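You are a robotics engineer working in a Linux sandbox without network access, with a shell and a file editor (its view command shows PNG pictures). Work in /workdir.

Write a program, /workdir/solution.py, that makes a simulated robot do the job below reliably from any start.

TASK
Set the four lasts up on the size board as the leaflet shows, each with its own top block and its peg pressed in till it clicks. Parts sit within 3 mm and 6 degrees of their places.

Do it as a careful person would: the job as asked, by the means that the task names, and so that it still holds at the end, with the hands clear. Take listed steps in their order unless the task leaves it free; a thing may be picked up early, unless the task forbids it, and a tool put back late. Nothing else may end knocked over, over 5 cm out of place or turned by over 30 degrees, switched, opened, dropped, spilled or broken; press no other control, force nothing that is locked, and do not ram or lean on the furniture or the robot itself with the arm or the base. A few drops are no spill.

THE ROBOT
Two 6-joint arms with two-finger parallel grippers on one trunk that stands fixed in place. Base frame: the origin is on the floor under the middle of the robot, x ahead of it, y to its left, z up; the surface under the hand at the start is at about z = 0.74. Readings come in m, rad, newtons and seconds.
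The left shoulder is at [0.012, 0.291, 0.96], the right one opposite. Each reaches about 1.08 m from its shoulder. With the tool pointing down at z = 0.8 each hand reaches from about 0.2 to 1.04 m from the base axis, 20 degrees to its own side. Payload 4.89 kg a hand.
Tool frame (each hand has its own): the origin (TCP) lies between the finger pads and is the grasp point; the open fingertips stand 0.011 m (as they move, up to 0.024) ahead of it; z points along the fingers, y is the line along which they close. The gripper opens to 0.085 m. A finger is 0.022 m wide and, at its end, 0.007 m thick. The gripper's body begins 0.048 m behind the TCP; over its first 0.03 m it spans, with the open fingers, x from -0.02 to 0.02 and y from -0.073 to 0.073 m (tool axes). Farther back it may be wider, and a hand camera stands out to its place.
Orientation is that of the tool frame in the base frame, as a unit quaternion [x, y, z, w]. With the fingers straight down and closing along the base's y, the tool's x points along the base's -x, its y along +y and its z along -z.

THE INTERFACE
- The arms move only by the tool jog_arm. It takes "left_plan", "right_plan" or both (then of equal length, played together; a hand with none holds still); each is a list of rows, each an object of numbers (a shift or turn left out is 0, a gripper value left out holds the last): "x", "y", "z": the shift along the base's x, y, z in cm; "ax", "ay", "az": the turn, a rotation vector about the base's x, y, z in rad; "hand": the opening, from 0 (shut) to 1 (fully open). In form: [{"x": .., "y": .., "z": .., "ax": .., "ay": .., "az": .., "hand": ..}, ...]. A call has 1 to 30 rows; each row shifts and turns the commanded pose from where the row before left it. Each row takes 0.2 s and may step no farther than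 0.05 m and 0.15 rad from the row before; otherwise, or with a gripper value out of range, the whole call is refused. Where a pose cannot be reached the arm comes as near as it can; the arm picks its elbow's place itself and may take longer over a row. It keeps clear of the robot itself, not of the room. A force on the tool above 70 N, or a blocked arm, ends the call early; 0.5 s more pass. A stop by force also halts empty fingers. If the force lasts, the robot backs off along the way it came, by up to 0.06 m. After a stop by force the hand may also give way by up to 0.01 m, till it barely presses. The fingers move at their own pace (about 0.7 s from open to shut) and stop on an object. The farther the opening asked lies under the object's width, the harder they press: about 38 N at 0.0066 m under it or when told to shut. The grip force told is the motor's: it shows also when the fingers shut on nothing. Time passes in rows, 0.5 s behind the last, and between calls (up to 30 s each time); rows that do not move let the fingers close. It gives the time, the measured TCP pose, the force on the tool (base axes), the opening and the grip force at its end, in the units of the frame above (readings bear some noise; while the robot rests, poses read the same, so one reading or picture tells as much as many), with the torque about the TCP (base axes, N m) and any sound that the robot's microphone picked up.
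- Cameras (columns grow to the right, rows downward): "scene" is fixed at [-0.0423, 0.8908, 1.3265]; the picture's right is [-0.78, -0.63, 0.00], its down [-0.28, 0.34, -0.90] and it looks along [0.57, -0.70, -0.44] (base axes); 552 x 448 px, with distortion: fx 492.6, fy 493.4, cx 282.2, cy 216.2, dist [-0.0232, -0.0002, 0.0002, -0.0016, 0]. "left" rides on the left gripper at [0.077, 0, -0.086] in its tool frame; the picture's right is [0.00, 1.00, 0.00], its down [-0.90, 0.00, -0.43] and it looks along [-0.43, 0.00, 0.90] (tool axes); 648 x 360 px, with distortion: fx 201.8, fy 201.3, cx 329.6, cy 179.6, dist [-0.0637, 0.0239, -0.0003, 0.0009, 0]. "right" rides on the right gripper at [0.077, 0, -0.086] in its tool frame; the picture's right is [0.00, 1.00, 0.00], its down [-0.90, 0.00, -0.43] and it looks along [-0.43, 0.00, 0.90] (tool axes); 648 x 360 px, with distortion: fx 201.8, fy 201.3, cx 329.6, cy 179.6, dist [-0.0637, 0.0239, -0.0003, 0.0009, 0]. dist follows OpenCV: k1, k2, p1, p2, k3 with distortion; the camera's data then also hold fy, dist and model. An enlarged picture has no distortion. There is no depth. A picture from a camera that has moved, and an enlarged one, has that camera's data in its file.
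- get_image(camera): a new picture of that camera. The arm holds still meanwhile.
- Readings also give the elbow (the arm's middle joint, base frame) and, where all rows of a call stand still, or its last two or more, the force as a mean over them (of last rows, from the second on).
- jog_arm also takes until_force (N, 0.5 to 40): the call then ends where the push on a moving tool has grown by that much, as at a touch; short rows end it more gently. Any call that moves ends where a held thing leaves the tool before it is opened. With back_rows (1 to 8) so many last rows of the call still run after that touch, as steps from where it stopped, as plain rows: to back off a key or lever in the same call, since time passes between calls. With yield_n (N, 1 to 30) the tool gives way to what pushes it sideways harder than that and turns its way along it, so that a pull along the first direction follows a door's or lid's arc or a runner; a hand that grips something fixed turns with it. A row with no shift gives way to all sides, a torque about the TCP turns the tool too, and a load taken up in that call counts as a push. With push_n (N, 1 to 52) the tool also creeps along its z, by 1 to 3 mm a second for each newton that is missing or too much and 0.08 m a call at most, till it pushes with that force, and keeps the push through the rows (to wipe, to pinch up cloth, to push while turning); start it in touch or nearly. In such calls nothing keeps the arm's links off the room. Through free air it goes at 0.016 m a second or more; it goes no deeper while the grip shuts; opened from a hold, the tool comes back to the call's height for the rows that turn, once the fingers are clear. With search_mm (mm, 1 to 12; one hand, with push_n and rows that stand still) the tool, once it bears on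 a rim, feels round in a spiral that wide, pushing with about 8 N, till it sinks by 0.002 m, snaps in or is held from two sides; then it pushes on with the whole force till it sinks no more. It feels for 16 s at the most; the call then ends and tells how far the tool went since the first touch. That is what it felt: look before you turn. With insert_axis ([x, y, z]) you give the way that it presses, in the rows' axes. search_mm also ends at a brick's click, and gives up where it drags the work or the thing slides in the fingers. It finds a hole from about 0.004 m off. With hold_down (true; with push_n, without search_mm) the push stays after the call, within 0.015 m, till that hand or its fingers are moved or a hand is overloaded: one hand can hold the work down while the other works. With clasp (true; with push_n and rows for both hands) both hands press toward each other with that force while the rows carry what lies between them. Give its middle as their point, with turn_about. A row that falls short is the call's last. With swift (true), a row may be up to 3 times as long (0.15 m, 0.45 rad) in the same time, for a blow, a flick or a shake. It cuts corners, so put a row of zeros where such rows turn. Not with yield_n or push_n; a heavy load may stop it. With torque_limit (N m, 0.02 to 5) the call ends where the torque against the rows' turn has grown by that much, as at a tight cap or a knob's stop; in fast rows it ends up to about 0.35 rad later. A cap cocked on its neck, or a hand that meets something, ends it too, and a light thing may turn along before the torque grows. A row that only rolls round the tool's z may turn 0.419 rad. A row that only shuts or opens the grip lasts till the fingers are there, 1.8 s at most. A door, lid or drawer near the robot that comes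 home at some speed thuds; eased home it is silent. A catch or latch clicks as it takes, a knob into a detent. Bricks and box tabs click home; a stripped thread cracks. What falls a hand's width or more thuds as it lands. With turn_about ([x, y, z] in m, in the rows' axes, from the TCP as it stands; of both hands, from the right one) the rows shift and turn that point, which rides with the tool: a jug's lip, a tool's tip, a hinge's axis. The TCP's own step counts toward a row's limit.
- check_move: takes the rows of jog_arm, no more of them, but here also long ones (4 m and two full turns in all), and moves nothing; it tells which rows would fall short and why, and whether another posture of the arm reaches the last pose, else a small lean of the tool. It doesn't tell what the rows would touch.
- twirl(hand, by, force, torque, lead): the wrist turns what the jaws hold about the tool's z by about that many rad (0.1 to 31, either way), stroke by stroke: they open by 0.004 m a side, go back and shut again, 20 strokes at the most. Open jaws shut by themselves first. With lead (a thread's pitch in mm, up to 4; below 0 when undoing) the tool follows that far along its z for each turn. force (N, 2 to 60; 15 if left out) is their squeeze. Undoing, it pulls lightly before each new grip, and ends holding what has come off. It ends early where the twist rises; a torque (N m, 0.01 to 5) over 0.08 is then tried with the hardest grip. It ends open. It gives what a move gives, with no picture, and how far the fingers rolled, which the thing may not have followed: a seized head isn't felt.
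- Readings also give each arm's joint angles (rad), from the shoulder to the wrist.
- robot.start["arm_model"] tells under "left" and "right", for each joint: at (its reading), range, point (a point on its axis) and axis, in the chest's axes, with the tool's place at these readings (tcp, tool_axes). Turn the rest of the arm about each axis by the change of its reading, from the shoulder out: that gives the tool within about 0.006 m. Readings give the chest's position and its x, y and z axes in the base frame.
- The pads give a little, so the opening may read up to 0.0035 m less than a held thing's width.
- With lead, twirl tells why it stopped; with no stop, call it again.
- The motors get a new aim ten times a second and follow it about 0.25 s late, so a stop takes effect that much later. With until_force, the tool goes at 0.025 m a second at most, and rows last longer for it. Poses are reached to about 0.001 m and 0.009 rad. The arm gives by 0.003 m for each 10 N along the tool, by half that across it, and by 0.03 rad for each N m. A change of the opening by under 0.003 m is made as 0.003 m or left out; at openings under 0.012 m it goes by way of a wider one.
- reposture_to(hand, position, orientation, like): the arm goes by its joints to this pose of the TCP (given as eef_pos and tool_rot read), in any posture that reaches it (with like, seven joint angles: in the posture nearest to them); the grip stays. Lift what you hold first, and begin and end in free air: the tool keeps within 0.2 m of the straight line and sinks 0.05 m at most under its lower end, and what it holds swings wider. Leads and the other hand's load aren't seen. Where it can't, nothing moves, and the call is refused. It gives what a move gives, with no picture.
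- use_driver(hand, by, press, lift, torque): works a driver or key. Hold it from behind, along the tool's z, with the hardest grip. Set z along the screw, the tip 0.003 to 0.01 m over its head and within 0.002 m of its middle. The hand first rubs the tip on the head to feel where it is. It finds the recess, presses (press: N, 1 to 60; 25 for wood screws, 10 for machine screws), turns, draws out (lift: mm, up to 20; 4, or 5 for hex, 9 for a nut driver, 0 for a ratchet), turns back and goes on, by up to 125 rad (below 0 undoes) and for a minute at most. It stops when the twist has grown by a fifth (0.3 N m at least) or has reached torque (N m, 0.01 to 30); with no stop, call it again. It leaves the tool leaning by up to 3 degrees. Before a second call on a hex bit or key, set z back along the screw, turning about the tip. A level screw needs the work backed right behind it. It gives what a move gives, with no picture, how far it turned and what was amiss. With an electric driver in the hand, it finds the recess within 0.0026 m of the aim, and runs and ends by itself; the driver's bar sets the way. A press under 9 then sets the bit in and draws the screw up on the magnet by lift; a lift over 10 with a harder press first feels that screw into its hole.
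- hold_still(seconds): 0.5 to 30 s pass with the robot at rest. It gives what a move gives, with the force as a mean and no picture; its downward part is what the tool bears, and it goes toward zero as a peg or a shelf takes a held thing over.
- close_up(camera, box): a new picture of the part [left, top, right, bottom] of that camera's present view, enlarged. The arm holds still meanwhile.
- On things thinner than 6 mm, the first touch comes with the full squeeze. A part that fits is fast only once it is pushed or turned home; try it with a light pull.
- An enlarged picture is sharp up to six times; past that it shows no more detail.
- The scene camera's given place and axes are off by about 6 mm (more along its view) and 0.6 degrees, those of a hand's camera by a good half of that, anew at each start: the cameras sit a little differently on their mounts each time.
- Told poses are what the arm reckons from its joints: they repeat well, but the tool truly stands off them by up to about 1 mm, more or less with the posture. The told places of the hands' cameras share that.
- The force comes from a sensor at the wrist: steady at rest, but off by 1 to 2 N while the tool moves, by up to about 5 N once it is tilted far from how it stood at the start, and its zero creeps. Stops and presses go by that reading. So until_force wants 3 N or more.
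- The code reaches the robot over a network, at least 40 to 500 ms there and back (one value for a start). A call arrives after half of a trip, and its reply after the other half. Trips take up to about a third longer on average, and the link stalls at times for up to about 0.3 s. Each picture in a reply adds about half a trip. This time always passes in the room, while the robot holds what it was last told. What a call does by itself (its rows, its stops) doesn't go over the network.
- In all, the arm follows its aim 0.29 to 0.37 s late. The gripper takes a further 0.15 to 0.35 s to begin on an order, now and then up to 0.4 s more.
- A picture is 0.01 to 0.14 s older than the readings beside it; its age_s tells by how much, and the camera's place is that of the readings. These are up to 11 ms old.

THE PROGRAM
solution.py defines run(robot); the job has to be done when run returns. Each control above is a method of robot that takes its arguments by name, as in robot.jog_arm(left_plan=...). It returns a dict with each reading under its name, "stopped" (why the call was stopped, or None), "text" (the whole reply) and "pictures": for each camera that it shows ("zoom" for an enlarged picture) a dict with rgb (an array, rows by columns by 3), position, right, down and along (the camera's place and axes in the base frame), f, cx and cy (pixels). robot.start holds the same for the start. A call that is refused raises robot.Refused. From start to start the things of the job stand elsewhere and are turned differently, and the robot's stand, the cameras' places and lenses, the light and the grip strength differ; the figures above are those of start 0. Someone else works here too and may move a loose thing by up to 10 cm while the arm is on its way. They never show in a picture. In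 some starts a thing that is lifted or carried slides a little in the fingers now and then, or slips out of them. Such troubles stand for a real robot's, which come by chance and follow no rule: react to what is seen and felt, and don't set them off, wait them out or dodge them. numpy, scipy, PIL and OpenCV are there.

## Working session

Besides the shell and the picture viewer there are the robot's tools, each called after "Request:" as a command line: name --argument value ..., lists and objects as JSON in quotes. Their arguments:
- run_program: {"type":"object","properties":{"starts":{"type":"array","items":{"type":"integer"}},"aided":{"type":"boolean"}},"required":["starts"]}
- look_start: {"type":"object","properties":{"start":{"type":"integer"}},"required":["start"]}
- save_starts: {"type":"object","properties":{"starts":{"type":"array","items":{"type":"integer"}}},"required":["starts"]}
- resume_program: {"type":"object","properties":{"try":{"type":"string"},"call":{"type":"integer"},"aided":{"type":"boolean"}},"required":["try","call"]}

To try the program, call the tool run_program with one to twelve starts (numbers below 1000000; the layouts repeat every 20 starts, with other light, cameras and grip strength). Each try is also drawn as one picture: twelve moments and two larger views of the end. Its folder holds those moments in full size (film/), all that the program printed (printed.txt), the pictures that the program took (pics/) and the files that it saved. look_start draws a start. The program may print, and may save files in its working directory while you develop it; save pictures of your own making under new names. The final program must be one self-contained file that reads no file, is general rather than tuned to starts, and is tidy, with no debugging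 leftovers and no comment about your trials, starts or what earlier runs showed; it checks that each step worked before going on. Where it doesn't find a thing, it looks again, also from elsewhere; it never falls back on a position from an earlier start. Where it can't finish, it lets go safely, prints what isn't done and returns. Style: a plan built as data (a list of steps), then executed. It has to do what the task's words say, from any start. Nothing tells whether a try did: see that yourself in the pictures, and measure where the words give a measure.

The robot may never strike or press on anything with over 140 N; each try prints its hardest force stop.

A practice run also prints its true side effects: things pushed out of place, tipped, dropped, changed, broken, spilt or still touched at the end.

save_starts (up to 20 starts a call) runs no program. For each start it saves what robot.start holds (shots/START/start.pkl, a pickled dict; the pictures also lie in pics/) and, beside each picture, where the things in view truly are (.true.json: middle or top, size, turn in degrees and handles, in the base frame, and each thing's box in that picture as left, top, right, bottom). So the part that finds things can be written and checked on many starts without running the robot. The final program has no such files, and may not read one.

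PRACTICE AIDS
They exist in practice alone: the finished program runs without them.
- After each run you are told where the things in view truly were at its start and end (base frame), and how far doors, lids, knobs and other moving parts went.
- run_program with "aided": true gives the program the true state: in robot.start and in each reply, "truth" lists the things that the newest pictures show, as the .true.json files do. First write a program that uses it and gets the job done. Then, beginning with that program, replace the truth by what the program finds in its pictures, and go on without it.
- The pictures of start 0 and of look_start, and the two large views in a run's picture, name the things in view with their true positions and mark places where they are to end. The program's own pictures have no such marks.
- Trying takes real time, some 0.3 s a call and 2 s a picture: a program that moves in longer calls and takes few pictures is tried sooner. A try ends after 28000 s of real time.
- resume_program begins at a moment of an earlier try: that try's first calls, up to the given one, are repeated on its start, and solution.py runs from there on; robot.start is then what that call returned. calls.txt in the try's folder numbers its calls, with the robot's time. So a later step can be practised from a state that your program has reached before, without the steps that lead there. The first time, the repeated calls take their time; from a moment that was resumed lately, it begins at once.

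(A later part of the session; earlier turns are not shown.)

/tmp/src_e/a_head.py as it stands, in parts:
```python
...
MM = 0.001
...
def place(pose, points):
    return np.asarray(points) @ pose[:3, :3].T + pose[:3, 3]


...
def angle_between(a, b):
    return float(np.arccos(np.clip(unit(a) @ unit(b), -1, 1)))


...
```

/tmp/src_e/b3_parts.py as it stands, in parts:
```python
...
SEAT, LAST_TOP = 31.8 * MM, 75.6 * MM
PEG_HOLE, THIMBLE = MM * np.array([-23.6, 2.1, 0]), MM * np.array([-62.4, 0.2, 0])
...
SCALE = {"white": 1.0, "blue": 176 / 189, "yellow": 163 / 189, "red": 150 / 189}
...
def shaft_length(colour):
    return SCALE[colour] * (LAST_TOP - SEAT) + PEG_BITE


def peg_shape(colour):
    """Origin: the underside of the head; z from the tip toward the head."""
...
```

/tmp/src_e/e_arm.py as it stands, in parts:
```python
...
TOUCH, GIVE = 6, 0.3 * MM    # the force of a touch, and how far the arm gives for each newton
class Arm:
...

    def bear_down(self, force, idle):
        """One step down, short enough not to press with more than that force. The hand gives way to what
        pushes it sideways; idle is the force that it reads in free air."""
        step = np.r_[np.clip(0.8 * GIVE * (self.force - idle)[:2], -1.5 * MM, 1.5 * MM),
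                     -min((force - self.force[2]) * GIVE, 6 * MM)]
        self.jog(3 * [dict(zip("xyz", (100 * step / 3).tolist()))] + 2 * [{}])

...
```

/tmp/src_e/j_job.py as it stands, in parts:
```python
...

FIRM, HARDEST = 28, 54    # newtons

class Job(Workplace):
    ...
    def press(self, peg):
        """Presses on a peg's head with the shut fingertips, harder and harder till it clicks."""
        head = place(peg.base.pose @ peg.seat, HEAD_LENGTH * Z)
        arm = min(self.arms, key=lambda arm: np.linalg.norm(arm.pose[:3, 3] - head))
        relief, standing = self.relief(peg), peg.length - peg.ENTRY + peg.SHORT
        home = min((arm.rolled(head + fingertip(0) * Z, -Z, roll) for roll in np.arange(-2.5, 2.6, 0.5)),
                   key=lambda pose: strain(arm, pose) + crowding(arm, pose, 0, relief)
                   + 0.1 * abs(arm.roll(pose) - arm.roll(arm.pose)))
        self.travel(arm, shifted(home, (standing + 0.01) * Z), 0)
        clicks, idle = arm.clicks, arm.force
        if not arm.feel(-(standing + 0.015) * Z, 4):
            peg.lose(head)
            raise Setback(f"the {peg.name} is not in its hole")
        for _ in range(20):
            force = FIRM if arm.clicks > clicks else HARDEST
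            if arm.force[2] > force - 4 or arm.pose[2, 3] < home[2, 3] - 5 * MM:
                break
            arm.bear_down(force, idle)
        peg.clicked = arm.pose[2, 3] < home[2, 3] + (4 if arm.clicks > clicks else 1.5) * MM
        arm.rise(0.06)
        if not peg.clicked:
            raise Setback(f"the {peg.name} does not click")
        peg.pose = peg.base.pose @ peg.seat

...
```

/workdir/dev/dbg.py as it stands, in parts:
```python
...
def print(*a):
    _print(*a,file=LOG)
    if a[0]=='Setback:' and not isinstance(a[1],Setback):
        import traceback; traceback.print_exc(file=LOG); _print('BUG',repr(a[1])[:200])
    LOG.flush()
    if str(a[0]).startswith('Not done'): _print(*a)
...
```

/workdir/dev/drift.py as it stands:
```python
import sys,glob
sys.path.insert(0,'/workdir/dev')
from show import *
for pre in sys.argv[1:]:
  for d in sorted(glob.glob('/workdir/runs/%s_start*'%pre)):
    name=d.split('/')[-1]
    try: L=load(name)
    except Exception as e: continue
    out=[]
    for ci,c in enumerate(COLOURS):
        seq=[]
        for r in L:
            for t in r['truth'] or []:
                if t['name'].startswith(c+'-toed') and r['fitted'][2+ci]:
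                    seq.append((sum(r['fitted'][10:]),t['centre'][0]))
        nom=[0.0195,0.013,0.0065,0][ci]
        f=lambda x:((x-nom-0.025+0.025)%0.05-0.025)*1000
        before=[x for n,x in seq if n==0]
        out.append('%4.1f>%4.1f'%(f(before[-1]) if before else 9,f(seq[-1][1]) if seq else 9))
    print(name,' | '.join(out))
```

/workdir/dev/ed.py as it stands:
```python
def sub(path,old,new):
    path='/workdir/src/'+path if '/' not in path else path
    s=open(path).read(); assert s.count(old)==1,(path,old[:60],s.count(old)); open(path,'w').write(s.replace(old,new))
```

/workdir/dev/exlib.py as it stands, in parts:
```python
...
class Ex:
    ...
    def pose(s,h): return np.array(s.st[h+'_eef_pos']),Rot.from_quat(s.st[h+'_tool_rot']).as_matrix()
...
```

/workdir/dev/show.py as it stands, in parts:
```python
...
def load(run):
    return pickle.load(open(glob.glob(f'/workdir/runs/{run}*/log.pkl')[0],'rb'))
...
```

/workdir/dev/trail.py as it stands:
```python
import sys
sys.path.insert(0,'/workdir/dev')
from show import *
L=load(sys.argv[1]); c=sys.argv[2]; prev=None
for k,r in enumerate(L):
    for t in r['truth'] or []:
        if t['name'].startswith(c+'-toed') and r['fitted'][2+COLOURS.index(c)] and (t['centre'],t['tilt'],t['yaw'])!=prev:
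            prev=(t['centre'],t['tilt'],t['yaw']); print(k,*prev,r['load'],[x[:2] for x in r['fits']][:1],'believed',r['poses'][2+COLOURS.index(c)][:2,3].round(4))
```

Request:
run_program --starts '[112,107,120,121,122,123,126,129]' --aided true

```text
start 112: the program ran to its end; ended at 777 s after 392 calls; force stops 0; side effects: none; picture: runs/033_start112/film.png
truly, at the start (base frame, m): red-toed last middle [0.448, -0.351, 0.77], turned -84.0 degrees; red-striped top block middle [0.628, 0.398, 0.758], turned -96.0 degrees; yellow-toed last middle [0.588, 0.275, 0.773], turned 1.0 degrees; yellow-striped top block middle [0.642, -0.194, 0.759], turned -153.0 degrees; blue-toed last middle [0.488, -0.2, 0.775], turned 173.0 degrees; blue-striped top block middle [0.891, 0.299, 0.761], turned 1.0 degrees; white-toed last middle [0.383, 0.394, 0.778], turned 122.0 degrees; white-striped top block middle [0.825, -0.345, 0.762], turned -44.0 degrees; locking peg middle [0.61, 0.512, 0.746], turned -104.0 degrees; locking peg middle [0.75, -0.438, 0.746], turned -80.0 degrees; locking peg middle [0.589, -0.393, 0.778], turned -90.0 degrees; locking peg middle [0.645, 0.473, 0.78], turned -90.0 degrees; last leaflet middle [0.844, 0.038, 0.873], turned -92.0 degrees
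truly, at the end (base frame, m): red-toed last middle [0.575, 0.172, 0.78], turned 1.0 degrees; red-striped top block middle [0.569, 0.173, 0.792], turned 1.0 degrees; yellow-toed last middle [0.582, 0.086, 0.783], turned 0.0 degrees; yellow-striped top block middle [0.575, 0.088, 0.796], turned 0.0 degrees; blue-toed last middle [0.588, -0.002, 0.785], turned 0.0 degrees; blue-striped top block middle [0.582, -0.001, 0.8], turned 0.0 degrees; white-toed last middle [0.595, -0.092, 0.788], turned 0.0 degrees; white-striped top block middle [0.589, -0.09, 0.803], turned 0.0 degrees; locking peg middle [0.556, 0.174, 0.795], turned 176.0 degrees; locking peg middle [0.561, 0.088, 0.798], turned -100.0 degrees; locking peg middle [0.566, 0.0, 0.802], turned -179.0 degrees; locking peg middle [0.572, -0.09, 0.806], turned 175.0 degrees

start 107: the program ran to its end; ended at 888 s after 387 calls; force stops 0; side effects: none; picture: runs/033_start107/film.png
truly, at the start (base frame, m): red-toed last middle [0.647, -0.305, 0.77], turned 4.0 degrees; red-striped top block middle [0.89, 0.298, 0.758], turned -85.0 degrees; yellow-toed last middle [0.479, 0.231, 0.773], turned 5.0 degrees; yellow-striped top block middle [0.718, -0.385, 0.759], turned -11.0 degrees; blue-toed last middle [0.465, -0.258, 0.775], turned -4.0 degrees; blue-striped top block middle [0.802, 0.437, 0.761], turned -106.0 degrees; white-toed last middle [0.592, 0.336, 0.778], turned -8.0 degrees; white-striped top block middle [0.807, -0.303, 0.762], turned -161.0 degrees; locking peg middle [0.806, 0.278, 0.746], turned 64.0 degrees; locking peg middle [0.545, -0.392, 0.746], turned -58.0 degrees; locking peg middle [0.589, -0.443, 0.778], turned -90.0 degrees; locking peg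 middle [0.645, 0.423, 0.78], turned -90.0 degrees; last leaflet middle [0.844, -0.008, 0.873], turned -90.0 degrees
truly, at the end (base frame, m): red-toed last middle [0.576, 0.121, 0.78], turned 0.0 degrees; red-striped top block middle [0.571, 0.123, 0.792], turned 0.0 degrees; yellow-toed last middle [0.582, 0.036, 0.783], turned 0.0 degrees; yellow-striped top block middle [0.576, 0.037, 0.796], turned 0.0 degrees; blue-toed last middle [0.587, -0.052, 0.785], turned 0.0 degrees; blue-striped top block middle [0.582, -0.051, 0.8], turned 0.0 degrees; white-toed last middle [0.594, -0.141, 0.788], turned -1.0 degrees; white-striped top block middle [0.588, -0.14, 0.803], turned 0.0 degrees; locking peg middle [0.557, 0.123, 0.795], turned 39.0 degrees; locking peg middle [0.561, 0.038, 0.799], turned -99.0 degrees; locking peg middle [0.565, -0.05, 0.802], turned -64.0 degrees; locking peg middle [0.571, -0.139, 0.806], turned 114.0 degrees

start 120: the program ran to its end; ended at 901 s after 423 calls; force stops 0; side effects: none; picture: runs/033_start120/film.png
truly, at the start (base frame, m): red-toed last middle [0.497, -0.225, 0.77], turned -43.0 degrees; red-striped top block middle [0.782, 0.526, 0.758], turned 90.0 degrees; yellow-toed last middle [0.701, 0.301, 0.773], turned -17.0 degrees; yellow-striped top block middle [0.744, -0.307, 0.759], turned 172.0 degrees; blue-toed last middle [0.859, -0.414, 0.775], turned 65.0 degrees; blue-striped top block middle [0.669, 0.579, 0.761], turned -155.0 degrees; white-toed last middle [0.481, 0.445, 0.778], turned -14.0 degrees; white-striped top block middle [0.703, -0.201, 0.762], turned 105.0 degrees; locking peg middle [0.754, 0.441, 0.746], turned -85.0 degrees; locking peg middle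 [0.543, -0.376, 0.746], turned 119.0 degrees; locking peg middle [0.639, -0.393, 0.778], turned -90.0 degrees; locking peg middle [0.695, 0.473, 0.78], turned -90.0 degrees; last leaflet middle [0.925, 0.026, 0.873], turned -92.0 degrees
truly, at the end (base frame, m): red-toed last middle [0.626, 0.171, 0.78], turned -1.0 degrees; red-striped top block middle [0.621, 0.173, 0.792], turned -1.0 degrees; yellow-toed last middle [0.632, 0.086, 0.783], turned 0.0 degrees; yellow-striped top block middle [0.626, 0.087, 0.796], turned 1.0 degrees; blue-toed last middle [0.637, -0.002, 0.785], turned 1.0 degrees; blue-striped top block middle [0.631, 0.0, 0.8], turned 1.0 degrees; white-toed last middle [0.644, -0.092, 0.788], turned 0.0 degrees; white-striped top block middle [0.637, -0.091, 0.803], turned 0.0 degrees; locking peg middle [0.607, 0.174, 0.795], turned -162.0 degrees; locking peg middle [0.611, 0.088, 0.798], turned -103.0 degrees; locking peg middle [0.615, 0.0, 0.802], turned -168.0 degrees; locking peg middle [0.62, -0.09, 0.806], turned -66.0 degrees

start 121: the program ran to its end; ended at 774 s after 372 calls; force stops 0; side effects: none; picture: runs/033_start121/film.png
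truly, at the start (base frame, m): red-toed last middle [0.354, -0.42, 0.77], turned -116.0 degrees; red-striped top block middle [0.435, 0.447, 0.758], turned 10.0 degrees; yellow-toed last middle [0.617, 0.174, 0.773], turned 16.0 degrees; yellow-striped top block middle [0.825, -0.467, 0.759], turned 116.0 degrees; blue-toed last middle [0.523, -0.296, 0.775], turned -5.0 degrees; blue-striped top block middle [0.745, 0.418, 0.761], turned 58.0 degrees; white-toed last middle [0.404, 0.238, 0.778], turned -148.0 degrees; white-striped top block middle [0.724, -0.403, 0.762], turned -156.0 degrees; locking peg middle [0.843, 0.326, 0.746], turned -96.0 degrees; locking peg middle [0.622, -0.398, 0.746], turned -48.0 degrees; locking peg middle [0.589, -0.493, 0.778], turned -90.0 degrees; locking peg middle [0.645, 0.373, 0.78], turned -90.0 degrees; last leaflet middle [0.837, -0.07, 0.873], turned -87.0 degrees
truly, at the end (base frame, m): red-toed last middle [0.576, 0.071, 0.78], turned 0.0 degrees; red-striped top block middle [0.57, 0.072, 0.792], turned 0.0 degrees; yellow-toed last middle [0.581, -0.014, 0.783], turned 0.0 degrees; yellow-striped top block middle [0.576, -0.013, 0.796], turned 0.0 degrees; blue-toed last middle [0.588, -0.101, 0.785], turned 0.0 degrees; blue-striped top block middle [0.582, -0.1, 0.8], turned 0.0 degrees; white-toed last middle [0.595, -0.192, 0.788], turned 0.0 degrees; white-striped top block middle [0.588, -0.191, 0.803], turned 0.0 degrees; locking peg middle [0.557, 0.073, 0.795], turned 178.0 degrees; locking peg middle [0.561, -0.011, 0.798], turned -176.0 degrees; locking peg middle [0.566, -0.099, 0.802], turned -126.0 degrees; locking peg middle [0.571, -0.19, 0.806], turned -159.0 degrees

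start 122: the program ran to its end; ended at 987 s after 480 calls; force stops 0; side effects: none; picture: runs/033_start122/film.png
truly, at the start (base frame, m): red-toed last middle [0.674, -0.278, 0.77], turned -6.0 degrees; red-striped top block middle [0.88, 0.382, 0.758], turned 3.0 degrees; yellow-toed last middle [0.475, 0.281, 0.773], turned 8.0 degrees; yellow-striped top block middle [0.694, -0.18, 0.759], turned 17.0 degrees; blue-toed last middle [0.481, -0.183, 0.775], turned 11.0 degrees; blue-striped top block middle [0.846, 0.291, 0.761], turned 95.0 degrees; white-toed last middle [0.564, 0.39, 0.778], turned 8.0 degrees; white-striped top block middle [0.729, -0.389, 0.762], turned 160.0 degrees; locking peg middle [0.71, 0.5, 0.746], turned 9.0 degrees; locking peg middle [0.559, -0.451, 0.746], turned 48.0 degrees; locking peg middle [0.589, -0.393, 0.778], turned -90.0 degrees; locking peg middle [0.645, 0.473, 0.78], turned -90.0 degrees; last leaflet middle [0.855, -0.002, 0.873], turned -89.0 degrees
truly, at the end (base frame, m): red-toed last middle [0.575, 0.172, 0.78], turned 0.0 degrees; red-striped top block middle [0.569, 0.173, 0.792], turned 0.0 degrees; yellow-toed last middle [0.582, 0.086, 0.783], turned 0.0 degrees; yellow-striped top block middle [0.576, 0.087, 0.796], turned 0.0 degrees; blue-toed last middle [0.588, -0.002, 0.785], turned 0.0 degrees; blue-striped top block middle [0.581, -0.001, 0.8], turned 0.0 degrees; white-toed last middle [0.595, -0.092, 0.788], turned 0.0 degrees; white-striped top block middle [0.589, -0.091, 0.803], turned 0.0 degrees; locking peg middle [0.556, 0.174, 0.795], turned 176.0 degrees; locking peg middle [0.562, 0.088, 0.798], turned -98.0 degrees; locking peg middle [0.566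, 0.0, 0.802], turned -140.0 degrees; locking peg middle [0.572, -0.09, 0.806], turned -63.0 degrees

start 123: the program ran to its end; ended at 667 s after 353 calls; force stops 0; side effects: none; picture: runs/033_start123/film.png
truly, at the start (base frame, m): red-toed last middle [0.802, -0.275, 0.77], turned 136.0 degrees; red-striped top block middle [0.787, 0.414, 0.758], turned 44.0 degrees; yellow-toed last middle [0.507, 0.339, 0.773], turned 2.0 degrees; yellow-striped top block middle [0.646, -0.431, 0.759], turned -150.0 degrees; blue-toed last middle [0.492, -0.224, 0.775], turned -167.0 degrees; blue-striped top block middle [0.611, 0.617, 0.761], turned 85.0 degrees; white-toed last middle [0.605, 0.43, 0.778], turned -2.0 degrees; white-striped top block middle [0.666, -0.24, 0.762], turned -5.0 degrees; locking peg middle [0.504, 0.521, 0.746], turned 162.0 degrees; locking peg middle [0.523, -0.378, 0.746], turned 162.0 degrees; locking peg middle [0.589, -0.343, 0.778], turned -90.0 degrees; locking peg middle [0.645, 0.523, 0.78], turned -90.0 degrees; last leaflet middle [0.872, 0.073, 0.873], turned -90.0 degrees
truly, at the end (base frame, m): red-toed last middle [0.577, 0.222, 0.78], turned -1.0 degrees; red-striped top block middle [0.572, 0.223, 0.792], turned -1.0 degrees; yellow-toed last middle [0.582, 0.136, 0.783], turned 0.0 degrees; yellow-striped top block middle [0.576, 0.137, 0.796], turned 0.0 degrees; blue-toed last middle [0.588, 0.048, 0.785], turned 0.0 degrees; blue-striped top block middle [0.582, 0.05, 0.8], turned 0.0 degrees; white-toed last middle [0.595, -0.042, 0.788], turned 0.0 degrees; white-striped top block middle [0.589, -0.041, 0.803], turned 0.0 degrees; locking peg middle [0.558, 0.224, 0.795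], turned -161.0 degrees; locking peg middle [0.561, 0.138, 0.798], turned -82.0 degrees; locking peg middle [0.566, 0.05, 0.802], turned -150.0 degrees; locking peg middle [0.572, -0.04, 0.806], turned 146.0 degrees

start 126: the program ran to its end; ended at 874 s after 426 calls; force stops 0; side effects: none; picture: runs/033_start126/film.png
truly, at the start (base frame, m): red-toed last middle [0.515, -0.441, 0.77], turned 84.0 degrees; red-striped top block middle [0.824, 0.226, 0.758], turned -102.0 degrees; yellow-toed last middle [0.591, 0.227, 0.773], turned 5.0 degrees; yellow-striped top block middle [0.749, -0.402, 0.759], turned -111.0 degrees; blue-toed last middle [0.582, -0.263, 0.775], turned -173.0 degrees; blue-striped top block middle [0.876, 0.328, 0.761], turned -40.0 degrees; white-toed last middle [0.584, 0.388, 0.778], turned 130.0 degrees; white-striped top block middle [0.73, -0.302, 0.762], turned 100.0 degrees; locking peg middle [0.766, 0.118, 0.746], turned 7.0 degrees; locking peg middle [0.619, -0.374, 0.746], turned -102.0 degrees; locking peg middle [0.639, -0.443, 0.778], turned -90.0 degrees; locking peg middle [0.695, 0.423, 0.78], turned -90.0 degrees; last leaflet middle [0.904, -0.061, 0.873], turned -87.0 degrees
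truly, at the end (base frame, m): red-toed last middle [0.625, 0.122, 0.78], turned -1.0 degrees; red-striped top block middle [0.62, 0.124, 0.792], turned -1.0 degrees; yellow-toed last middle [0.632, 0.037, 0.783], turned 1.0 degrees; yellow-striped top block middle [0.626, 0.038, 0.796], turned 0.0 degrees; blue-toed last middle [0.639, -0.052, 0.785], turned 1.0 degrees; blue-striped top block middle [0.632, -0.051, 0.8], turned 1.0 degrees; white-toed last middle [0.644, -0.142, 0.788], turned 0.0 degrees; white-striped top block middle [0.637, -0.141, 0.803], turned 0.0 degrees; locking peg middle [0.606, 0.124, 0.795], turned 148.0 degrees; locking peg middle [0.611, 0.039, 0.798], turned -117.0 degrees; locking peg middle [0.617, -0.05, 0.802], turned 137.0 degrees; locking peg middle [0.62, -0.14, 0.806], turned -147.0 degrees

start 129: the program ran to its end; ended at 909 s after 444 calls; force stops 0; side effects: none; picture: runs/033_start129/film.png
truly, at the start (base frame, m): red-toed last middle [0.717, -0.308, 0.77], turned 0.0 degrees; red-striped top block middle [0.659, 0.568, 0.758], turned -58.0 degrees; yellow-toed last middle [0.744, 0.295, 0.773], turned 168.0 degrees; yellow-striped top block middle [0.713, -0.462, 0.759], turned -146.0 degrees; blue-toed last middle [0.686, -0.211, 0.775], turned 6.0 degrees; blue-striped top block middle [0.917, 0.492, 0.761], turned 39.0 degrees; white-toed last middle [0.671, 0.426, 0.778], turned -17.0 degrees; white-striped top block middle [0.954, -0.194, 0.762], turned -72.0 degrees; locking peg middle [0.833, 0.468, 0.746], turned -72.0 degrees; locking peg middle [0.599, -0.311, 0.746], turned -121.0 degrees; locking peg middle [0.739, -0.393, 0.778], turned -90.0 degrees; locking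 peg middle [0.795, 0.473, 0.78], turned -90.0 degrees
truly, at the end (base frame, m): red-toed last middle [0.726, 0.171, 0.78], turned 0.0 degrees; red-striped top block middle [0.72, 0.172, 0.792], turned 0.0 degrees; yellow-toed last middle [0.731, 0.087, 0.783], turned 1.0 degrees; yellow-striped top block middle [0.726, 0.087, 0.796], turned 2.0 degrees; blue-toed last middle [0.738, -0.001, 0.785], turned 0.0 degrees; blue-striped top block middle [0.731, 0.001, 0.8], turned 0.0 degrees; white-toed last middle [0.745, -0.091, 0.788], turned 0.0 degrees; white-striped top block middle [0.738, -0.09, 0.803], turned 0.0 degrees; locking peg middle [0.707, 0.173, 0.795], turned -162.0 degrees; locking peg middle [0.711, 0.088, 0.798], turned -98.0 degrees; locking peg middle [0.716, 0.001, 0.802], turned -101.0 degrees; locking peg middle [0.721, -0.089, 0.806], turned -177.0 degrees
```

```bash
cd /workdir; python3 dev/drift.py 033; python3 dev/story.py 033 | cut -c1-260; python3 dev/trail.py 033_start123 red | cut -c1-140; tail -32 runs/033_start123/dbg.txt | head -20 | cut -c1-120
```

```text
033_start107  0.5>-0.5 | -1.0>-1.0 |  0.5> 0.5 |  1.0> 1.0
033_start112  0.5> 0.5 | -0.0>-0.0 |  0.5> 0.5 |  1.0>-0.0
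033_start120  0.5>-0.5 | -1.0>-1.0 |  0.5> 0.5 |  1.0> 1.0
033_start121  0.5> 0.5 | -0.0>-0.0 | -0.5>-0.5 |  1.0> 1.0
033_start122  0.5> 0.5 | -0.0>-0.0 |  0.5> 0.5 |  1.0>-0.0
033_start123  0.5> 0.5 | -0.0>-0.0 |  0.5> 0.5 |  1.0> 2.0
033_start126 -0.5>-0.5 |  1.0> 1.0 | -0.5> 0.5 |  1.0>-0.0
033_start129  0.5> 0.5 | -0.0>-0.0 |  0.5>-0.5 |  1.0> 1.0
##### 033_start107
blue last: [r c1.1 t14 h w54 @58] SLIP #24(0.35 -0.25 0.76 up 0 0 1) #26(0.35 -0.25 0.76 up 0 0 1) [r c2.0 t14 h w54 @81] !the blue last is not where it was #29(0.44 -0.25 0.76 up 0 0 1) #31(0.44 -0.25 0.76 up 0 0 1) [l c4.5 t0 t w26 @95]
##### 033_start112
blue last: [r c0.4 t14 t w54 @59] !the blue last is not where it was #23(0.44 -0.20 0.76 up 0 0 1) #25(0.44 -0.20 0.76 up 0 0 1) [r c1.8 t14 t w54 @75] slid#29(5.8 -0.1 1.6 0.3 3.1 0.9)
white block: [r c0.5 t0 h w38 @141] slid#44(-2.4 -0.3 6.1 0 1.1 -1.2)
blue block: [l c2.2 t14 h w57 @160] down19 #49(0.52 0.34 0.756 up 0 0 1) #51(0.52 0.34 0.756 up 0 0 1) [l c0.0 t0 t w35 @185]
##### 033_start120
white last: [l c0.0 t0 t w58 @36] SLIP SLIP #19(0.47 0.39 0.762 up 0 0 1) #21(0.47 0.39 0.762 up 0 0 1) [l c0.9 t0 t w58 @59]
blue block: [l c0.0 t0 t w35 @166] !the blue block is not where it was #49(0.57 0.58 0.756 up 0 0 1) #51(0.57 0.58 0.756 up 0 0 1) [l c0.9 t0 t w35 @181]
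yellow block: [r c0.6 t0 t w33 @200] SLIP #60(0.47 -0.09 0.755 up 0 0 1) #62(0.47 -0.09 0.755 up 0 0 1) [l c2.8 t0 h w33 @221]
white peg: [l c0.0 t0 h w16 @259] SLIP #76(0.37 -0.12 0.748 up -1 0.1 0.1) #78(0.37 -0.12 0.748 up -1 0.1 0.1) [r c0.5 t30 h w16 @280]
##### 033_start121
red peg: [l c0.0 t0 h w16 @304] SLIP #74(0.69 0.26 0.748 up -1 -0.1 0.1) #76(0.69 0.26 0.748 up -1 -0.1 0.1) [l c1.3 t39 h w16 @326]
##### 033_start122
start:   find red block False [7, 8, 9, 16, 17, 18] red block#19(0.88 0.38 0.753 up 0 0 1) red block#25(0.88 0.38 0.753 up 0 0 1)
white last: [l c0.7 t0 h w58 @59] SLIP #29(0.35 0.11 0.762 up 0 0 1) #31(0.35 0.11 0.762 up 0 0 1) [r c0.7 t0 t w58 @80]
white block: [r c0.0 t0 t w38 @173] slid#55(5.2 -0.3 9.2 -2.6 -2.5 3.6) !the white block has shifted too far in the fingers down16 #57(0.46 -0.26 0.757 up 0 0 1) #59(0.46 -0.26 0.757 up 0 0 1) [l c1.0 t0 t w38 @202]
white peg: [l c0.0 t0 h w16 @283] SLIP #83(0.54 0.28 0.748 up -1 0.1 0.1) #85(0.54 0.28 0.748 up -1 0.1 0.1) [l c0.7 t20 h w16 @306]
red peg: [l c1.5 t0 t w16 @408] down15 #105(0.72 0.39 0.748 up -1 -0.1 0.1) #107(0.72 0.39 0.748 up -1 -0.1 0.1) [l c0.7 t39 h w16 @434]
##### 033_start123
##### 033_start126
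white last: [l c5.5 t0 t w28 @36] slid#18(0.6 0.1 0.9 0.1 -5.1 2.3) slid#19(0.9 -0.1 3.1 0.5 -11.7 -0.1) slid#20(1.4 0.2 0.3 0.1 -6.6 0)
yellow block: [r c0.6 t0 t w33 @166] slid#49(3.4 0.3 6.6 -0.3 -1.4 -1.4)
yellow peg: [r c0.7 t39 h w16 @273] miss14 miss14 miss14 miss13
red peg: [l c9.5 t6 t w15 @329] down14 #82(0.77 0.29 0.748 up -1 -0.1 0.1) #84(0.77 0.29 0.748 up -1 -0.1 0.1) [l c0.7 t39 h w16 @355] SLIP #88(0.74 0.26 0.748 up -1 -0.1 0.1) #90(0.74 0.26 0.748 up -1 -0.1 0.1) [l c1.6 t39 h w16 @378]
##### 033_start129
yellow last: [l c0.0 t0 t w50 @83] slid#29(4.1 0.8 3.3 1.1 2.3 -1.6) !the yellow last has shifted too far in the fingers down18 #30(0.52 0.34 0.759 up 0 0 1) #32(0.52 0.34 0.759 up 0 0 1) [l c1.6 t0 h w50 @109]
red last: [r c3.3 t14 h w22 @130] SLIP #41(0.53 -0.11 0.757 up 0 0 1) #43(0.53 -0.11 0.757 up 0 0 1) [l c0.9 t0 h w46 @152] SLIP #47(0.51 0.14 0.757 up 0 0 1) #49(0.51 0.14 0.757 up 0 0 1) [l c1.6 t0 h w46 @175]
white block: [r c3.9 t9 h w38 @196] slid#57(1 2.2 -1.4 8.7 -0.2 -0.9) miss15 slid#60(-1.3 -0.1 1 -0.4 -7.8 0.3)
red block: [l c1.7 t0 h w30 @260] SLIP #74(0.67 0.55 0.753 up 0 0 1) #76(0.67 0.55 0.753 up 0 0 1) [l c2.6 t0 h w30 @279]
39 [0.576, 0.222, 0.78] 0 0.0 None [('confirm', 'white top block')] believed [0.5764 0.2221]
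58 [0.575, 0.222, 0.78] 0 0.0 None [('seated', 'red top block')] believed [0.5764 0.2221]
78 [0.576, 0.222, 0.78] 0 0.0 None [('seated', 'red peg')] believed [0.5764 0.2221]
79 [0.577, 0.222, 0.78] 0 -1.0 None [('seated', 'white last')] believed [0.5764 0.2221]
  push [562.7 136.4 853.6] [-0.6 -0.4 20.8]
  push [562.7 136.4 853.6] [-0.2 -2.7 24.9]
== red peg left cost 0.7 tilt 39 cam h w 16 [0.51 0.51 0.75] t 568.6 call 305
  #74 confirm peg 0.97 1.00 -1.2 -0.6 0 0 0 0.3
  #75 hold 0.94/0.94 0.3 -0.1 0.1 -0.4 0.5 1.3 open 15.7 
  #76 hold 0.89/0.89 0.1 -0.2 0.4 -0.1 0.2 0.2 open 15.7 
  #76 take_aim block 0.92 1.00 0.9 0.5 0.2 0 0 0
  #77 hold 0.85/0.85 0 0.2 0.3 0 -0.1 -0.3 open 15.7 
  #77 take_aim block 0.92 1.00 0.8 0.4 0.2 0 0 0
  feel put_in False left -2.6 [-0.3 -0.6 -0.6]
  #78 seated red peg True base 0.00 own 0.78 0.6 1.8 3.5 -1.2 -0.1 0
  feel press True left 32.1 [-0.9 -1.1 -0.8]
  push [558.2 223.7 871.7] [-0.8  0.1  4.5]
  push [557.9 223.3 869.1] [-1.2  0.6 11.8]
  push [557.2 223.  862.6] [-2.3 -0.8 11.8]
  push [556.6 222.3 856.3] [-2.7 -0.2 11.3]
  push [556.1 222.6 850.9] [-1.8 -2.4 10.7]
  SOUND heard: snap 'snap'
  push [556.  221.9 849.3] [-3.7 -1.9 22.2]
  push [555.9 221.4 849.2] [-4.9 -1.5 27.1]
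```

```bash
cd /workdir && grep -A34 "== yellow peg" runs/033_start126/dbg.txt | cut -c1-120; python3 - <<'EOF'
import sys
sys.path.insert(0,'/workdir/dev')
from show import *
L=load('033_start126')
for k,r in enumerate(L):
    if r['load']=='yellow peg':
        f=[x for x in r['fits'] if x[0]=='hold'][0]; sh=peg_shape('yellow'); P=sh.points
        mid=place(f[3],(P.min(0)+P.max(0))/2)
        t=min([t for t in r['truth'] if 'peg' in t['name']],key=lambda t:np.linalg.norm(mid-t['centre']))
        a=[x for x in r['fits'] if x[0]=='take_aim']
        print(k,(mid*1000).round(1),'%.1f'%np.degrees(angle_between(f[3][:3,2],Z)),t['centre'],t['tilt'],'tip',(place(f[3],-shaft_length('yellow')*Z)*1000).round(1),a and (place(a[0][3],SCALE['yellow']*(PEG_HOLE+LAST_TOP*Z))*1000).round(1))
EOF
```

```text
== yellow peg right cost 0.7 tilt 39 cam h w 16 [ 0.61 -0.36  0.75] t 571.8 call 273
  #67 confirm peg 0.97 1.00 -0.5 0.7 0 0 0 -0.4
  #68 hold 0.96/0.96 0 0.2 -0.3 0 0.1 0 open 15.6 
  #69 hold 0.85/0.85 0.1 0 -0.2 0 0.6 0.2 open 15.6 
  #69 take_aim block 0.92 1.00 0.1 0.2 -0.4 0 0 0
  #70 hold 0.85/0.85 0 0.1 -0.2 0 0.3 0 open 15.6 
  #70 take_aim block 0.92 1.00 -0.1 0.2 -0.3 0 0 0
  feel put_in True left 13.9 [-0.7  1.6 -1.5]
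  #71 hold 0.81/0.81 0 -0.1 -0.1 0 0.2 0.2 open 15.6 
  #71 take_aim block 0.92 1.00 -0.1 0.2 -0.5 0 0 0
  #72 hold 0.84/0.84 0 0.1 0 0 0.2 -0.1 open 15.6 
  #72 take_aim block 0.92 1.00 0.2 0.4 -0.2 0 0 0
  feel put_in True left 13.8 [-0.6  1.6 -1. ]
  #73 hold 0.81/0.81 0 -0.1 0 0 0.1 0.2 open 15.6 
  #73 take_aim block 0.92 1.00 0 0.2 -0.5 0 0 0
  #74 hold 0.83/0.83 0 0.1 0 0 0.1 -0.1 open 15.6 
  #74 take_aim block 0.92 1.00 0.1 0.3 -0.4 0 0 0
  feel put_in True left 13.9 [-0.9  1.3 -1.4]
  #75 hold 0.82/0.82 0 0 0 0 0 0.1 open 15.6 
  #75 take_aim block 0.92 1.00 0.2 0.3 -0.4 0 0 0
  #76 hold 0.83/0.83 0 0.1 0 0 0 -0.1 open 15.6 
  #76 take_aim block 0.92 1.00 0.2 0.5 -0.1 0 0 0
  feel put_in True left 13.4 [-0.5  0.9 -0.5]
  #77 hold 0.83/0.83 0 -0.1 0.1 0 0.1 0.1 open 15.6 
  #77 take_aim block 0.92 1.00 0 0.5 -0.3 0 0 0
  #78 hold 0.89/0.89 0.1 0.1 0.4 0 0.1 -0.1 open 15.6 
  #78 take_aim block 0.92 1.00 0.3 0.3 -0.4 0 0 0
  feel put_in False left -2.2 [-0.9  1.2 -2.6]
  #79 seated yellow peg True base 0.91 own 0.96 0 0.7 5.4 -0.1 -0.1 0
  feel press True left 31.1 [-1.3  0.5  0.3]
  push [611.3  38.8 877.9] [-0.6  0.1  5.4]
  push [611.5  38.9 876.2] [-1.2 -1.  13.8]
  push [612.   38.7 874.7] [-1.7 -1.5 22.4]
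  push [611.3  38.2 863.7] [-0.8 -1.6 14.3]
  push [611.2  37.6 858.2] [-0.9 -1.2 14.6]
68 [ 619.4 -373.7  785.7] 83.4 [0.619, -0.374, 0.786] 83 tip [ 643.  -394.1  782.1] []
69 [610.8  36.1 865. ] 0.8 [0.61, 0.038, 0.865] 0 tip [610.7  35.7 833.6] [610.5  38.6 814.8]
70 [609.5  38.4 853.1] 0.4 [0.609, 0.04, 0.853] 1 tip [609.7  38.3 821.7] [610.2  38.6 814.9]
71 [610.7  38.8 863.7] 0.3 [0.61, 0.041, 0.864] 1 tip [610.6  38.7 832.3] [610.2  38.6 814.7]
72 [609.8  38.6 853.9] 0.3 [0.609, 0.041, 0.854] 1 tip [609.9  38.6 822.5] [610.6  38.8 815. ]
73 [610.7  38.9 863.7] 0.3 [0.61, 0.041, 0.864] 1 tip [610.5  38.9 832.3] [610.4  38.6 814.7]
74 [608.1  38.2 853.5] 0.3 [0.608, 0.04, 0.853] 1 tip [608.2  38.1 822.1] [610.5  38.7 814.8]
75 [608.4  39.  863.5] 0.4 [0.608, 0.041, 0.863] 1 tip [608.2  38.9 832.1] [610.6  38.6 814.8]
76 [610.7  40.3 853.9] 0.4 [0.61, 0.042, 0.854] 1 tip [610.7  40.1 822.5] [610.5  38.9 815.1]
77 [610.8  40.7 864.4] 0.2 [0.611, 0.043, 0.864] 2 tip [610.7  40.8 833. ] [610.4  38.9 814.9]
78 [610.1  37.5 852.9] 0.4 [0.61, 0.04, 0.854] 1 tip [610.3  37.4 821.5] [610.6  38.6 814.8]
```

```bash
cd /workdir && python3 - <<'EOF'
import sys
sys.path.insert(0,'dev')
from ed import sub
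sub('src/e_arm.py','''    def bear_down(self, force, idle):
        """One step down, short enough not to press with more than that force. The hand gives way to what
        pushes it sideways; idle is the force that it reads in free air."""
        step = np.r_[np.clip(0.8 * GIVE * (self.force - idle)[:2], -1.5 * MM, 1.5 * MM),
''','''    def bear_down(self, force, neutral):
        """One step down, short enough not to press with more than that force. Sideways, the hand gives way
        so that the force comes back to the neutral reading."""
        step = np.r_[np.clip(0.8 * GIVE * (self.force - neutral)[:2], -1.5 * MM, 1.5 * MM),
''')
sub('src/j_job.py','''        clicks, idle = arm.clicks, arm.force
''','''        clicks, neutral = arm.clicks, arm.force + LEAN * peg.base.pose[:3, 0]
''')
sub('src/j_job.py','arm.bear_down(force, idle)','arm.bear_down(force, neutral)')
sub('src/j_job.py','FIRM, HARDEST = 28, 54    # newtons','LEAN, FIRM, HARDEST = 1.5, 28, 54    # newtons')
sub('src/j_job.py','''harder and harder till it clicks."""''','''harder and harder till it clicks.
        The hand leans a little toward the heel, where the pocket's wall keeps the last in its place."""''')
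EOF
echo "DROP={'Last':0.15,'Block':0.25,'Peg':0.25}; WHERE=(0.85,1.0); HIGH=(0.0,0.02); TILT=(0.0,0.3)" > dev/d2.py
python3 dev/build.py dev/dbg.py dev/d2.py dev/drop.py
```

```text
(no output)
```

Request:
run_program --starts '[123,124,125,127,128,131]' --aided true

```text
start 123: the program ran to its end; ended at 753 s after 395 calls; force stops 0; side effects: none; picture: runs/034_start123/film.png
truly, at the start (base frame, m): red-toed last middle [0.802, -0.275, 0.77], turned 136.0 degrees; red-striped top block middle [0.787, 0.414, 0.758], turned 44.0 degrees; yellow-toed last middle [0.507, 0.339, 0.773], turned 2.0 degrees; yellow-striped top block middle [0.646, -0.431, 0.759], turned -150.0 degrees; blue-toed last middle [0.492, -0.224, 0.775], turned -167.0 degrees; blue-striped top block middle [0.611, 0.617, 0.761], turned 85.0 degrees; white-toed last middle [0.605, 0.43, 0.778], turned -2.0 degrees; white-striped top block middle [0.666, -0.24, 0.762], turned -5.0 degrees; locking peg middle [0.504, 0.521, 0.746], turned 162.0 degrees; locking peg middle [0.523, -0.378, 0.746], turned 162.0 degrees; locking peg middle [0.589, -0.343, 0.778], turned -90.0 degrees; locking peg middle [0.645, 0.523, 0.78], turned -90.0 degrees; last leaflet middle [0.872, 0.073, 0.873], turned -90.0 degrees
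truly, at the end (base frame, m): red-toed last middle [0.574, 0.222, 0.78], turned 0.0 degrees; red-striped top block middle [0.57, 0.223, 0.792], turned 0.0 degrees; yellow-toed last middle [0.581, 0.137, 0.783], turned 0.0 degrees; yellow-striped top block middle [0.575, 0.138, 0.796], turned 0.0 degrees; blue-toed last middle [0.588, 0.048, 0.785], turned 0.0 degrees; blue-striped top block middle [0.582, 0.05, 0.8], turned 1.0 degrees; white-toed last middle [0.594, -0.041, 0.788], turned 0.0 degrees; white-striped top block middle [0.587, -0.04, 0.803], turned 0.0 degrees; locking peg middle [0.556, 0.224, 0.795], turned -162.0 degrees; locking peg middle [0.56, 0.139, 0.798], turned 16.0 degrees; locking peg middle [0.566, 0.05, 0.802], turned -169.0 degrees; locking peg middle [0.57, -0.039, 0.806], turned 144.0 degrees

start 124: the program ran to its end; ended at 1376 s after 577 calls; force stops 0; side effects: none; picture: runs/034_start124/film.png
truly, at the start (base frame, m): red-toed last middle [0.506, -0.231, 0.77], turned -12.0 degrees; red-striped top block middle [0.707, 0.633, 0.758], turned 80.0 degrees; yellow-toed last middle [0.485, 0.326, 0.773], turned 177.0 degrees; yellow-striped top block middle [0.727, -0.374, 0.759], turned -46.0 degrees; blue-toed last middle [0.606, -0.126, 0.775], turned -179.0 degrees; blue-striped top block middle [0.708, 0.346, 0.761], turned -127.0 degrees; white-toed last middle [0.69, 0.449, 0.778], turned 2.0 degrees; white-striped top block middle [0.546, -0.449, 0.762], turned 21.0 degrees; locking peg middle [0.54, 0.466, 0.746], turned 70.0 degrees; locking peg middle [0.763, -0.189, 0.746], turned 75.0 degrees; locking peg middle [0.589, -0.343, 0.778], turned -90.0 degrees; locking peg middle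 [0.645, 0.523, 0.78], turned -90.0 degrees; last leaflet middle [0.876, 0.1, 0.873], turned -90.0 degrees
truly, at the end (base frame, m): red-toed last middle [0.575, 0.222, 0.78], turned 0.0 degrees; red-striped top block middle [0.57, 0.223, 0.792], turned 0.0 degrees; yellow-toed last middle [0.582, 0.137, 0.783], turned 0.0 degrees; yellow-striped top block middle [0.576, 0.138, 0.796], turned -1.0 degrees; blue-toed last middle [0.588, 0.048, 0.785], turned -1.0 degrees; blue-striped top block middle [0.582, 0.049, 0.8], turned 0.0 degrees; white-toed last middle [0.594, -0.042, 0.788], turned 0.0 degrees; white-striped top block middle [0.588, -0.04, 0.803], turned -1.0 degrees; locking peg middle [0.556, 0.224, 0.795], turned -163.0 degrees; locking peg middle [0.561, 0.139, 0.799], turned -59.0 degrees; locking peg middle [0.566, 0.05, 0.802], turned -123.0 degrees; locking peg middle [0.571, -0.04, 0.806], turned 97.0 degrees

start 125: the program ran to its end; ended at 1148 s after 526 calls; force stops 0; side effects: none; picture: runs/034_start125/film.png
truly, at the start (base frame, m): red-toed last middle [0.43, -0.346, 0.77], turned -91.0 degrees; red-striped top block middle [0.616, 0.572, 0.758], turned -84.0 degrees; yellow-toed last middle [0.531, 0.327, 0.773], turned 0.0 degrees; yellow-striped top block middle [0.727, -0.395, 0.759], turned -76.0 degrees; blue-toed last middle [0.556, -0.203, 0.775], turned -6.0 degrees; blue-striped top block middle [0.744, 0.349, 0.761], turned 44.0 degrees; white-toed last middle [0.468, 0.487, 0.778], turned 119.0 degrees; white-striped top block middle [0.556, -0.483, 0.762], turned -48.0 degrees; locking peg middle [0.656, 0.317, 0.746], turned -145.0 degrees; locking peg middle [0.695, -0.145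, 0.746], turned -168.0 degrees; locking peg middle [0.589, -0.393, 0.778], turned -90.0 degrees; locking peg middle [0.645, 0.473, 0.78], turned -90.0 degrees; last leaflet middle [0.869, 0.053, 0.873], turned -93.0 degrees
truly, at the end (base frame, m): red-toed last middle [0.575, 0.172, 0.78], turned 0.0 degrees; red-striped top block middle [0.57, 0.173, 0.792], turned 0.0 degrees; yellow-toed last middle [0.581, 0.087, 0.783], turned 0.0 degrees; yellow-striped top block middle [0.576, 0.088, 0.796], turned 0.0 degrees; blue-toed last middle [0.587, -0.001, 0.785], turned 0.0 degrees; blue-striped top block middle [0.581, 0.0, 0.8], turned 0.0 degrees; white-toed last middle [0.595, -0.091, 0.788], turned 0.0 degrees; white-striped top block middle [0.588, -0.09, 0.803], turned 0.0 degrees; locking peg middle [0.556, 0.174, 0.795], turned 175.0 degrees; locking peg middle [0.561, 0.089, 0.798], turned -18.0 degrees; locking peg middle [0.565, 0.001, 0.802], turned 168.0 degrees; locking peg middle [0.571, -0.089, 0.806], turned 145.0 degrees

start 127: the program ran to its end; ended at 1397 s after 553 calls; force stops 0; side effects: none; picture: runs/034_start127/film.png
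truly, at the start (base frame, m): red-toed last middle [0.647, -0.305, 0.77], turned 4.0 degrees; red-striped top block middle [0.889, 0.298, 0.758], turned -85.0 degrees; yellow-toed last middle [0.479, 0.232, 0.773], turned 5.0 degrees; yellow-striped top block middle [0.719, -0.385, 0.759], turned -11.0 degrees; blue-toed last middle [0.465, -0.258, 0.775], turned -4.0 degrees; blue-striped top block middle [0.802, 0.438, 0.761], turned -106.0 degrees; white-toed last middle [0.592, 0.337, 0.778], turned -8.0 degrees; white-striped top block middle [0.807, -0.303, 0.762], turned -161.0 degrees; locking peg middle [0.806, 0.278, 0.746], turned 64.0 degrees; locking peg middle [0.545, -0.392, 0.746], turned -58.0 degrees; locking peg middle [0.589, -0.443, 0.778], turned -90.0 degrees; locking peg middle [0.645, 0.423, 0.78], turned -90.0 degrees; last leaflet middle [0.844, -0.008, 0.873], turned -90.0 degrees
truly, at the end (base frame, m): red-toed last middle [0.575, 0.123, 0.78], turned 0.0 degrees; red-striped top block middle [0.57, 0.123, 0.792], turned 0.0 degrees; yellow-toed last middle [0.582, 0.036, 0.783], turned 0.0 degrees; yellow-striped top block middle [0.576, 0.037, 0.796], turned -1.0 degrees; blue-toed last middle [0.588, -0.051, 0.785], turned 1.0 degrees; blue-striped top block middle [0.582, -0.05, 0.8], turned 1.0 degrees; white-toed last middle [0.594, -0.141, 0.788], turned 0.0 degrees; white-striped top block middle [0.588, -0.14, 0.803], turned 1.0 degrees; locking peg middle [0.556, 0.125, 0.795], turned 39.0 degrees; locking peg middle [0.561, 0.038, 0.799], turned -96.0 degrees; locking peg middle [0.566, -0.049, 0.802], turned 31.0 degrees; locking peg middle [0.57, -0.139, 0.806], turned -75.0 degrees

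start 128: the program ran to its end; ended at 1186 s after 511 calls; force stops 0; side effects: none; picture: runs/034_start128/film.png
truly, at the start (base frame, m): red-toed last middle [0.685, -0.355, 0.77], turned 159.0 degrees; red-striped top block middle [0.829, 0.032, 0.758], turned -43.0 degrees; yellow-toed last middle [0.698, 0.251, 0.773], turned -6.0 degrees; yellow-striped top block middle [0.936, -0.435, 0.759], turned -158.0 degrees; blue-toed last middle [0.683, -0.246, 0.775], turned 0.0 degrees; blue-striped top block middle [0.837, 0.197, 0.761], turned -96.0 degrees; white-toed last middle [0.905, 0.361, 0.778], turned -102.0 degrees; white-striped top block middle [0.919, -0.297, 0.762], turned 141.0 degrees; locking peg middle [0.565, 0.398, 0.746], turned 13.0 degrees; locking peg middle [0.855, -0.417, 0.746], turned -9.0 degrees; locking peg middle [0.689, -0.443, 0.778], turned -90.0 degrees; locking peg middle [0.745, 0.423, 0.78], turned -90.0 degrees
truly, at the end (base frame, m): red-toed last middle [0.675, 0.122, 0.78], turned 0.0 degrees; red-striped top block middle [0.67, 0.123, 0.792], turned 0.0 degrees; yellow-toed last middle [0.681, 0.036, 0.783], turned 0.0 degrees; yellow-striped top block middle [0.675, 0.038, 0.796], turned 0.0 degrees; blue-toed last middle [0.688, -0.052, 0.785], turned 1.0 degrees; blue-striped top block middle [0.682, -0.051, 0.8], turned 1.0 degrees; white-toed last middle [0.694, -0.142, 0.788], turned 0.0 degrees; white-striped top block middle [0.687, -0.141, 0.803], turned 0.0 degrees; locking peg middle [0.656, 0.124, 0.795], turned -161.0 degrees; locking peg middle [0.66, 0.039, 0.799], turned 94.0 degrees; locking peg middle [0.666, -0.05, 0.802], turned -55.0 degrees; locking peg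 middle [0.67, -0.14, 0.806], turned 134.0 degrees

start 131: the program ran to its end; ended at 1014 s after 412 calls; force stops 0; side effects: none; picture: runs/034_start131/film.png
truly, at the start (base frame, m): red-toed last middle [0.464, -0.224, 0.77], turned -146.0 degrees; red-striped top block middle [0.891, 0.43, 0.758], turned -9.0 degrees; yellow-toed last middle [0.607, 0.332, 0.773], turned 162.0 degrees; yellow-striped top block middle [0.607, -0.377, 0.759], turned 121.0 degrees; blue-toed last middle [0.876, -0.216, 0.775], turned -32.0 degrees; blue-striped top block middle [0.884, 0.514, 0.761], turned -39.0 degrees; white-toed last middle [0.684, 0.446, 0.778], turned -1.0 degrees; white-striped top block middle [0.862, -0.359, 0.762], turned 19.0 degrees; locking peg middle [0.74, 0.619, 0.746], turned 31.0 degrees; locking peg middle [0.582, -0.26, 0.746], turned -177.0 degrees; locking peg middle [0.689, -0.343, 0.778], turned -90.0 degrees; locking peg middle [0.745, 0.523, 0.78], turned -90.0 degrees; last leaflet middle [0.926, 0.106, 0.873], turned -91.0 degrees
truly, at the end (base frame, m): red-toed last middle [0.675, 0.222, 0.78], turned 1.0 degrees; red-striped top block middle [0.67, 0.223, 0.792], turned 1.0 degrees; yellow-toed last middle [0.681, 0.136, 0.783], turned 1.0 degrees; yellow-striped top block middle [0.676, 0.138, 0.796], turned 1.0 degrees; blue-toed last middle [0.688, 0.048, 0.785], turned 0.0 degrees; blue-striped top block middle [0.682, 0.05, 0.8], turned 0.0 degrees; white-toed last middle [0.694, -0.041, 0.788], turned 0.0 degrees; white-striped top block middle [0.688, -0.04, 0.803], turned 0.0 degrees; locking peg middle [0.656, 0.223, 0.795], turned 176.0 degrees; locking peg middle [0.661,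 0.138, 0.799], turned -116.0 degrees; locking peg middle [0.666, 0.05, 0.802], turned 69.0 degrees; locking peg middle [0.671, -0.039, 0.806], turned -147.0 degrees
```

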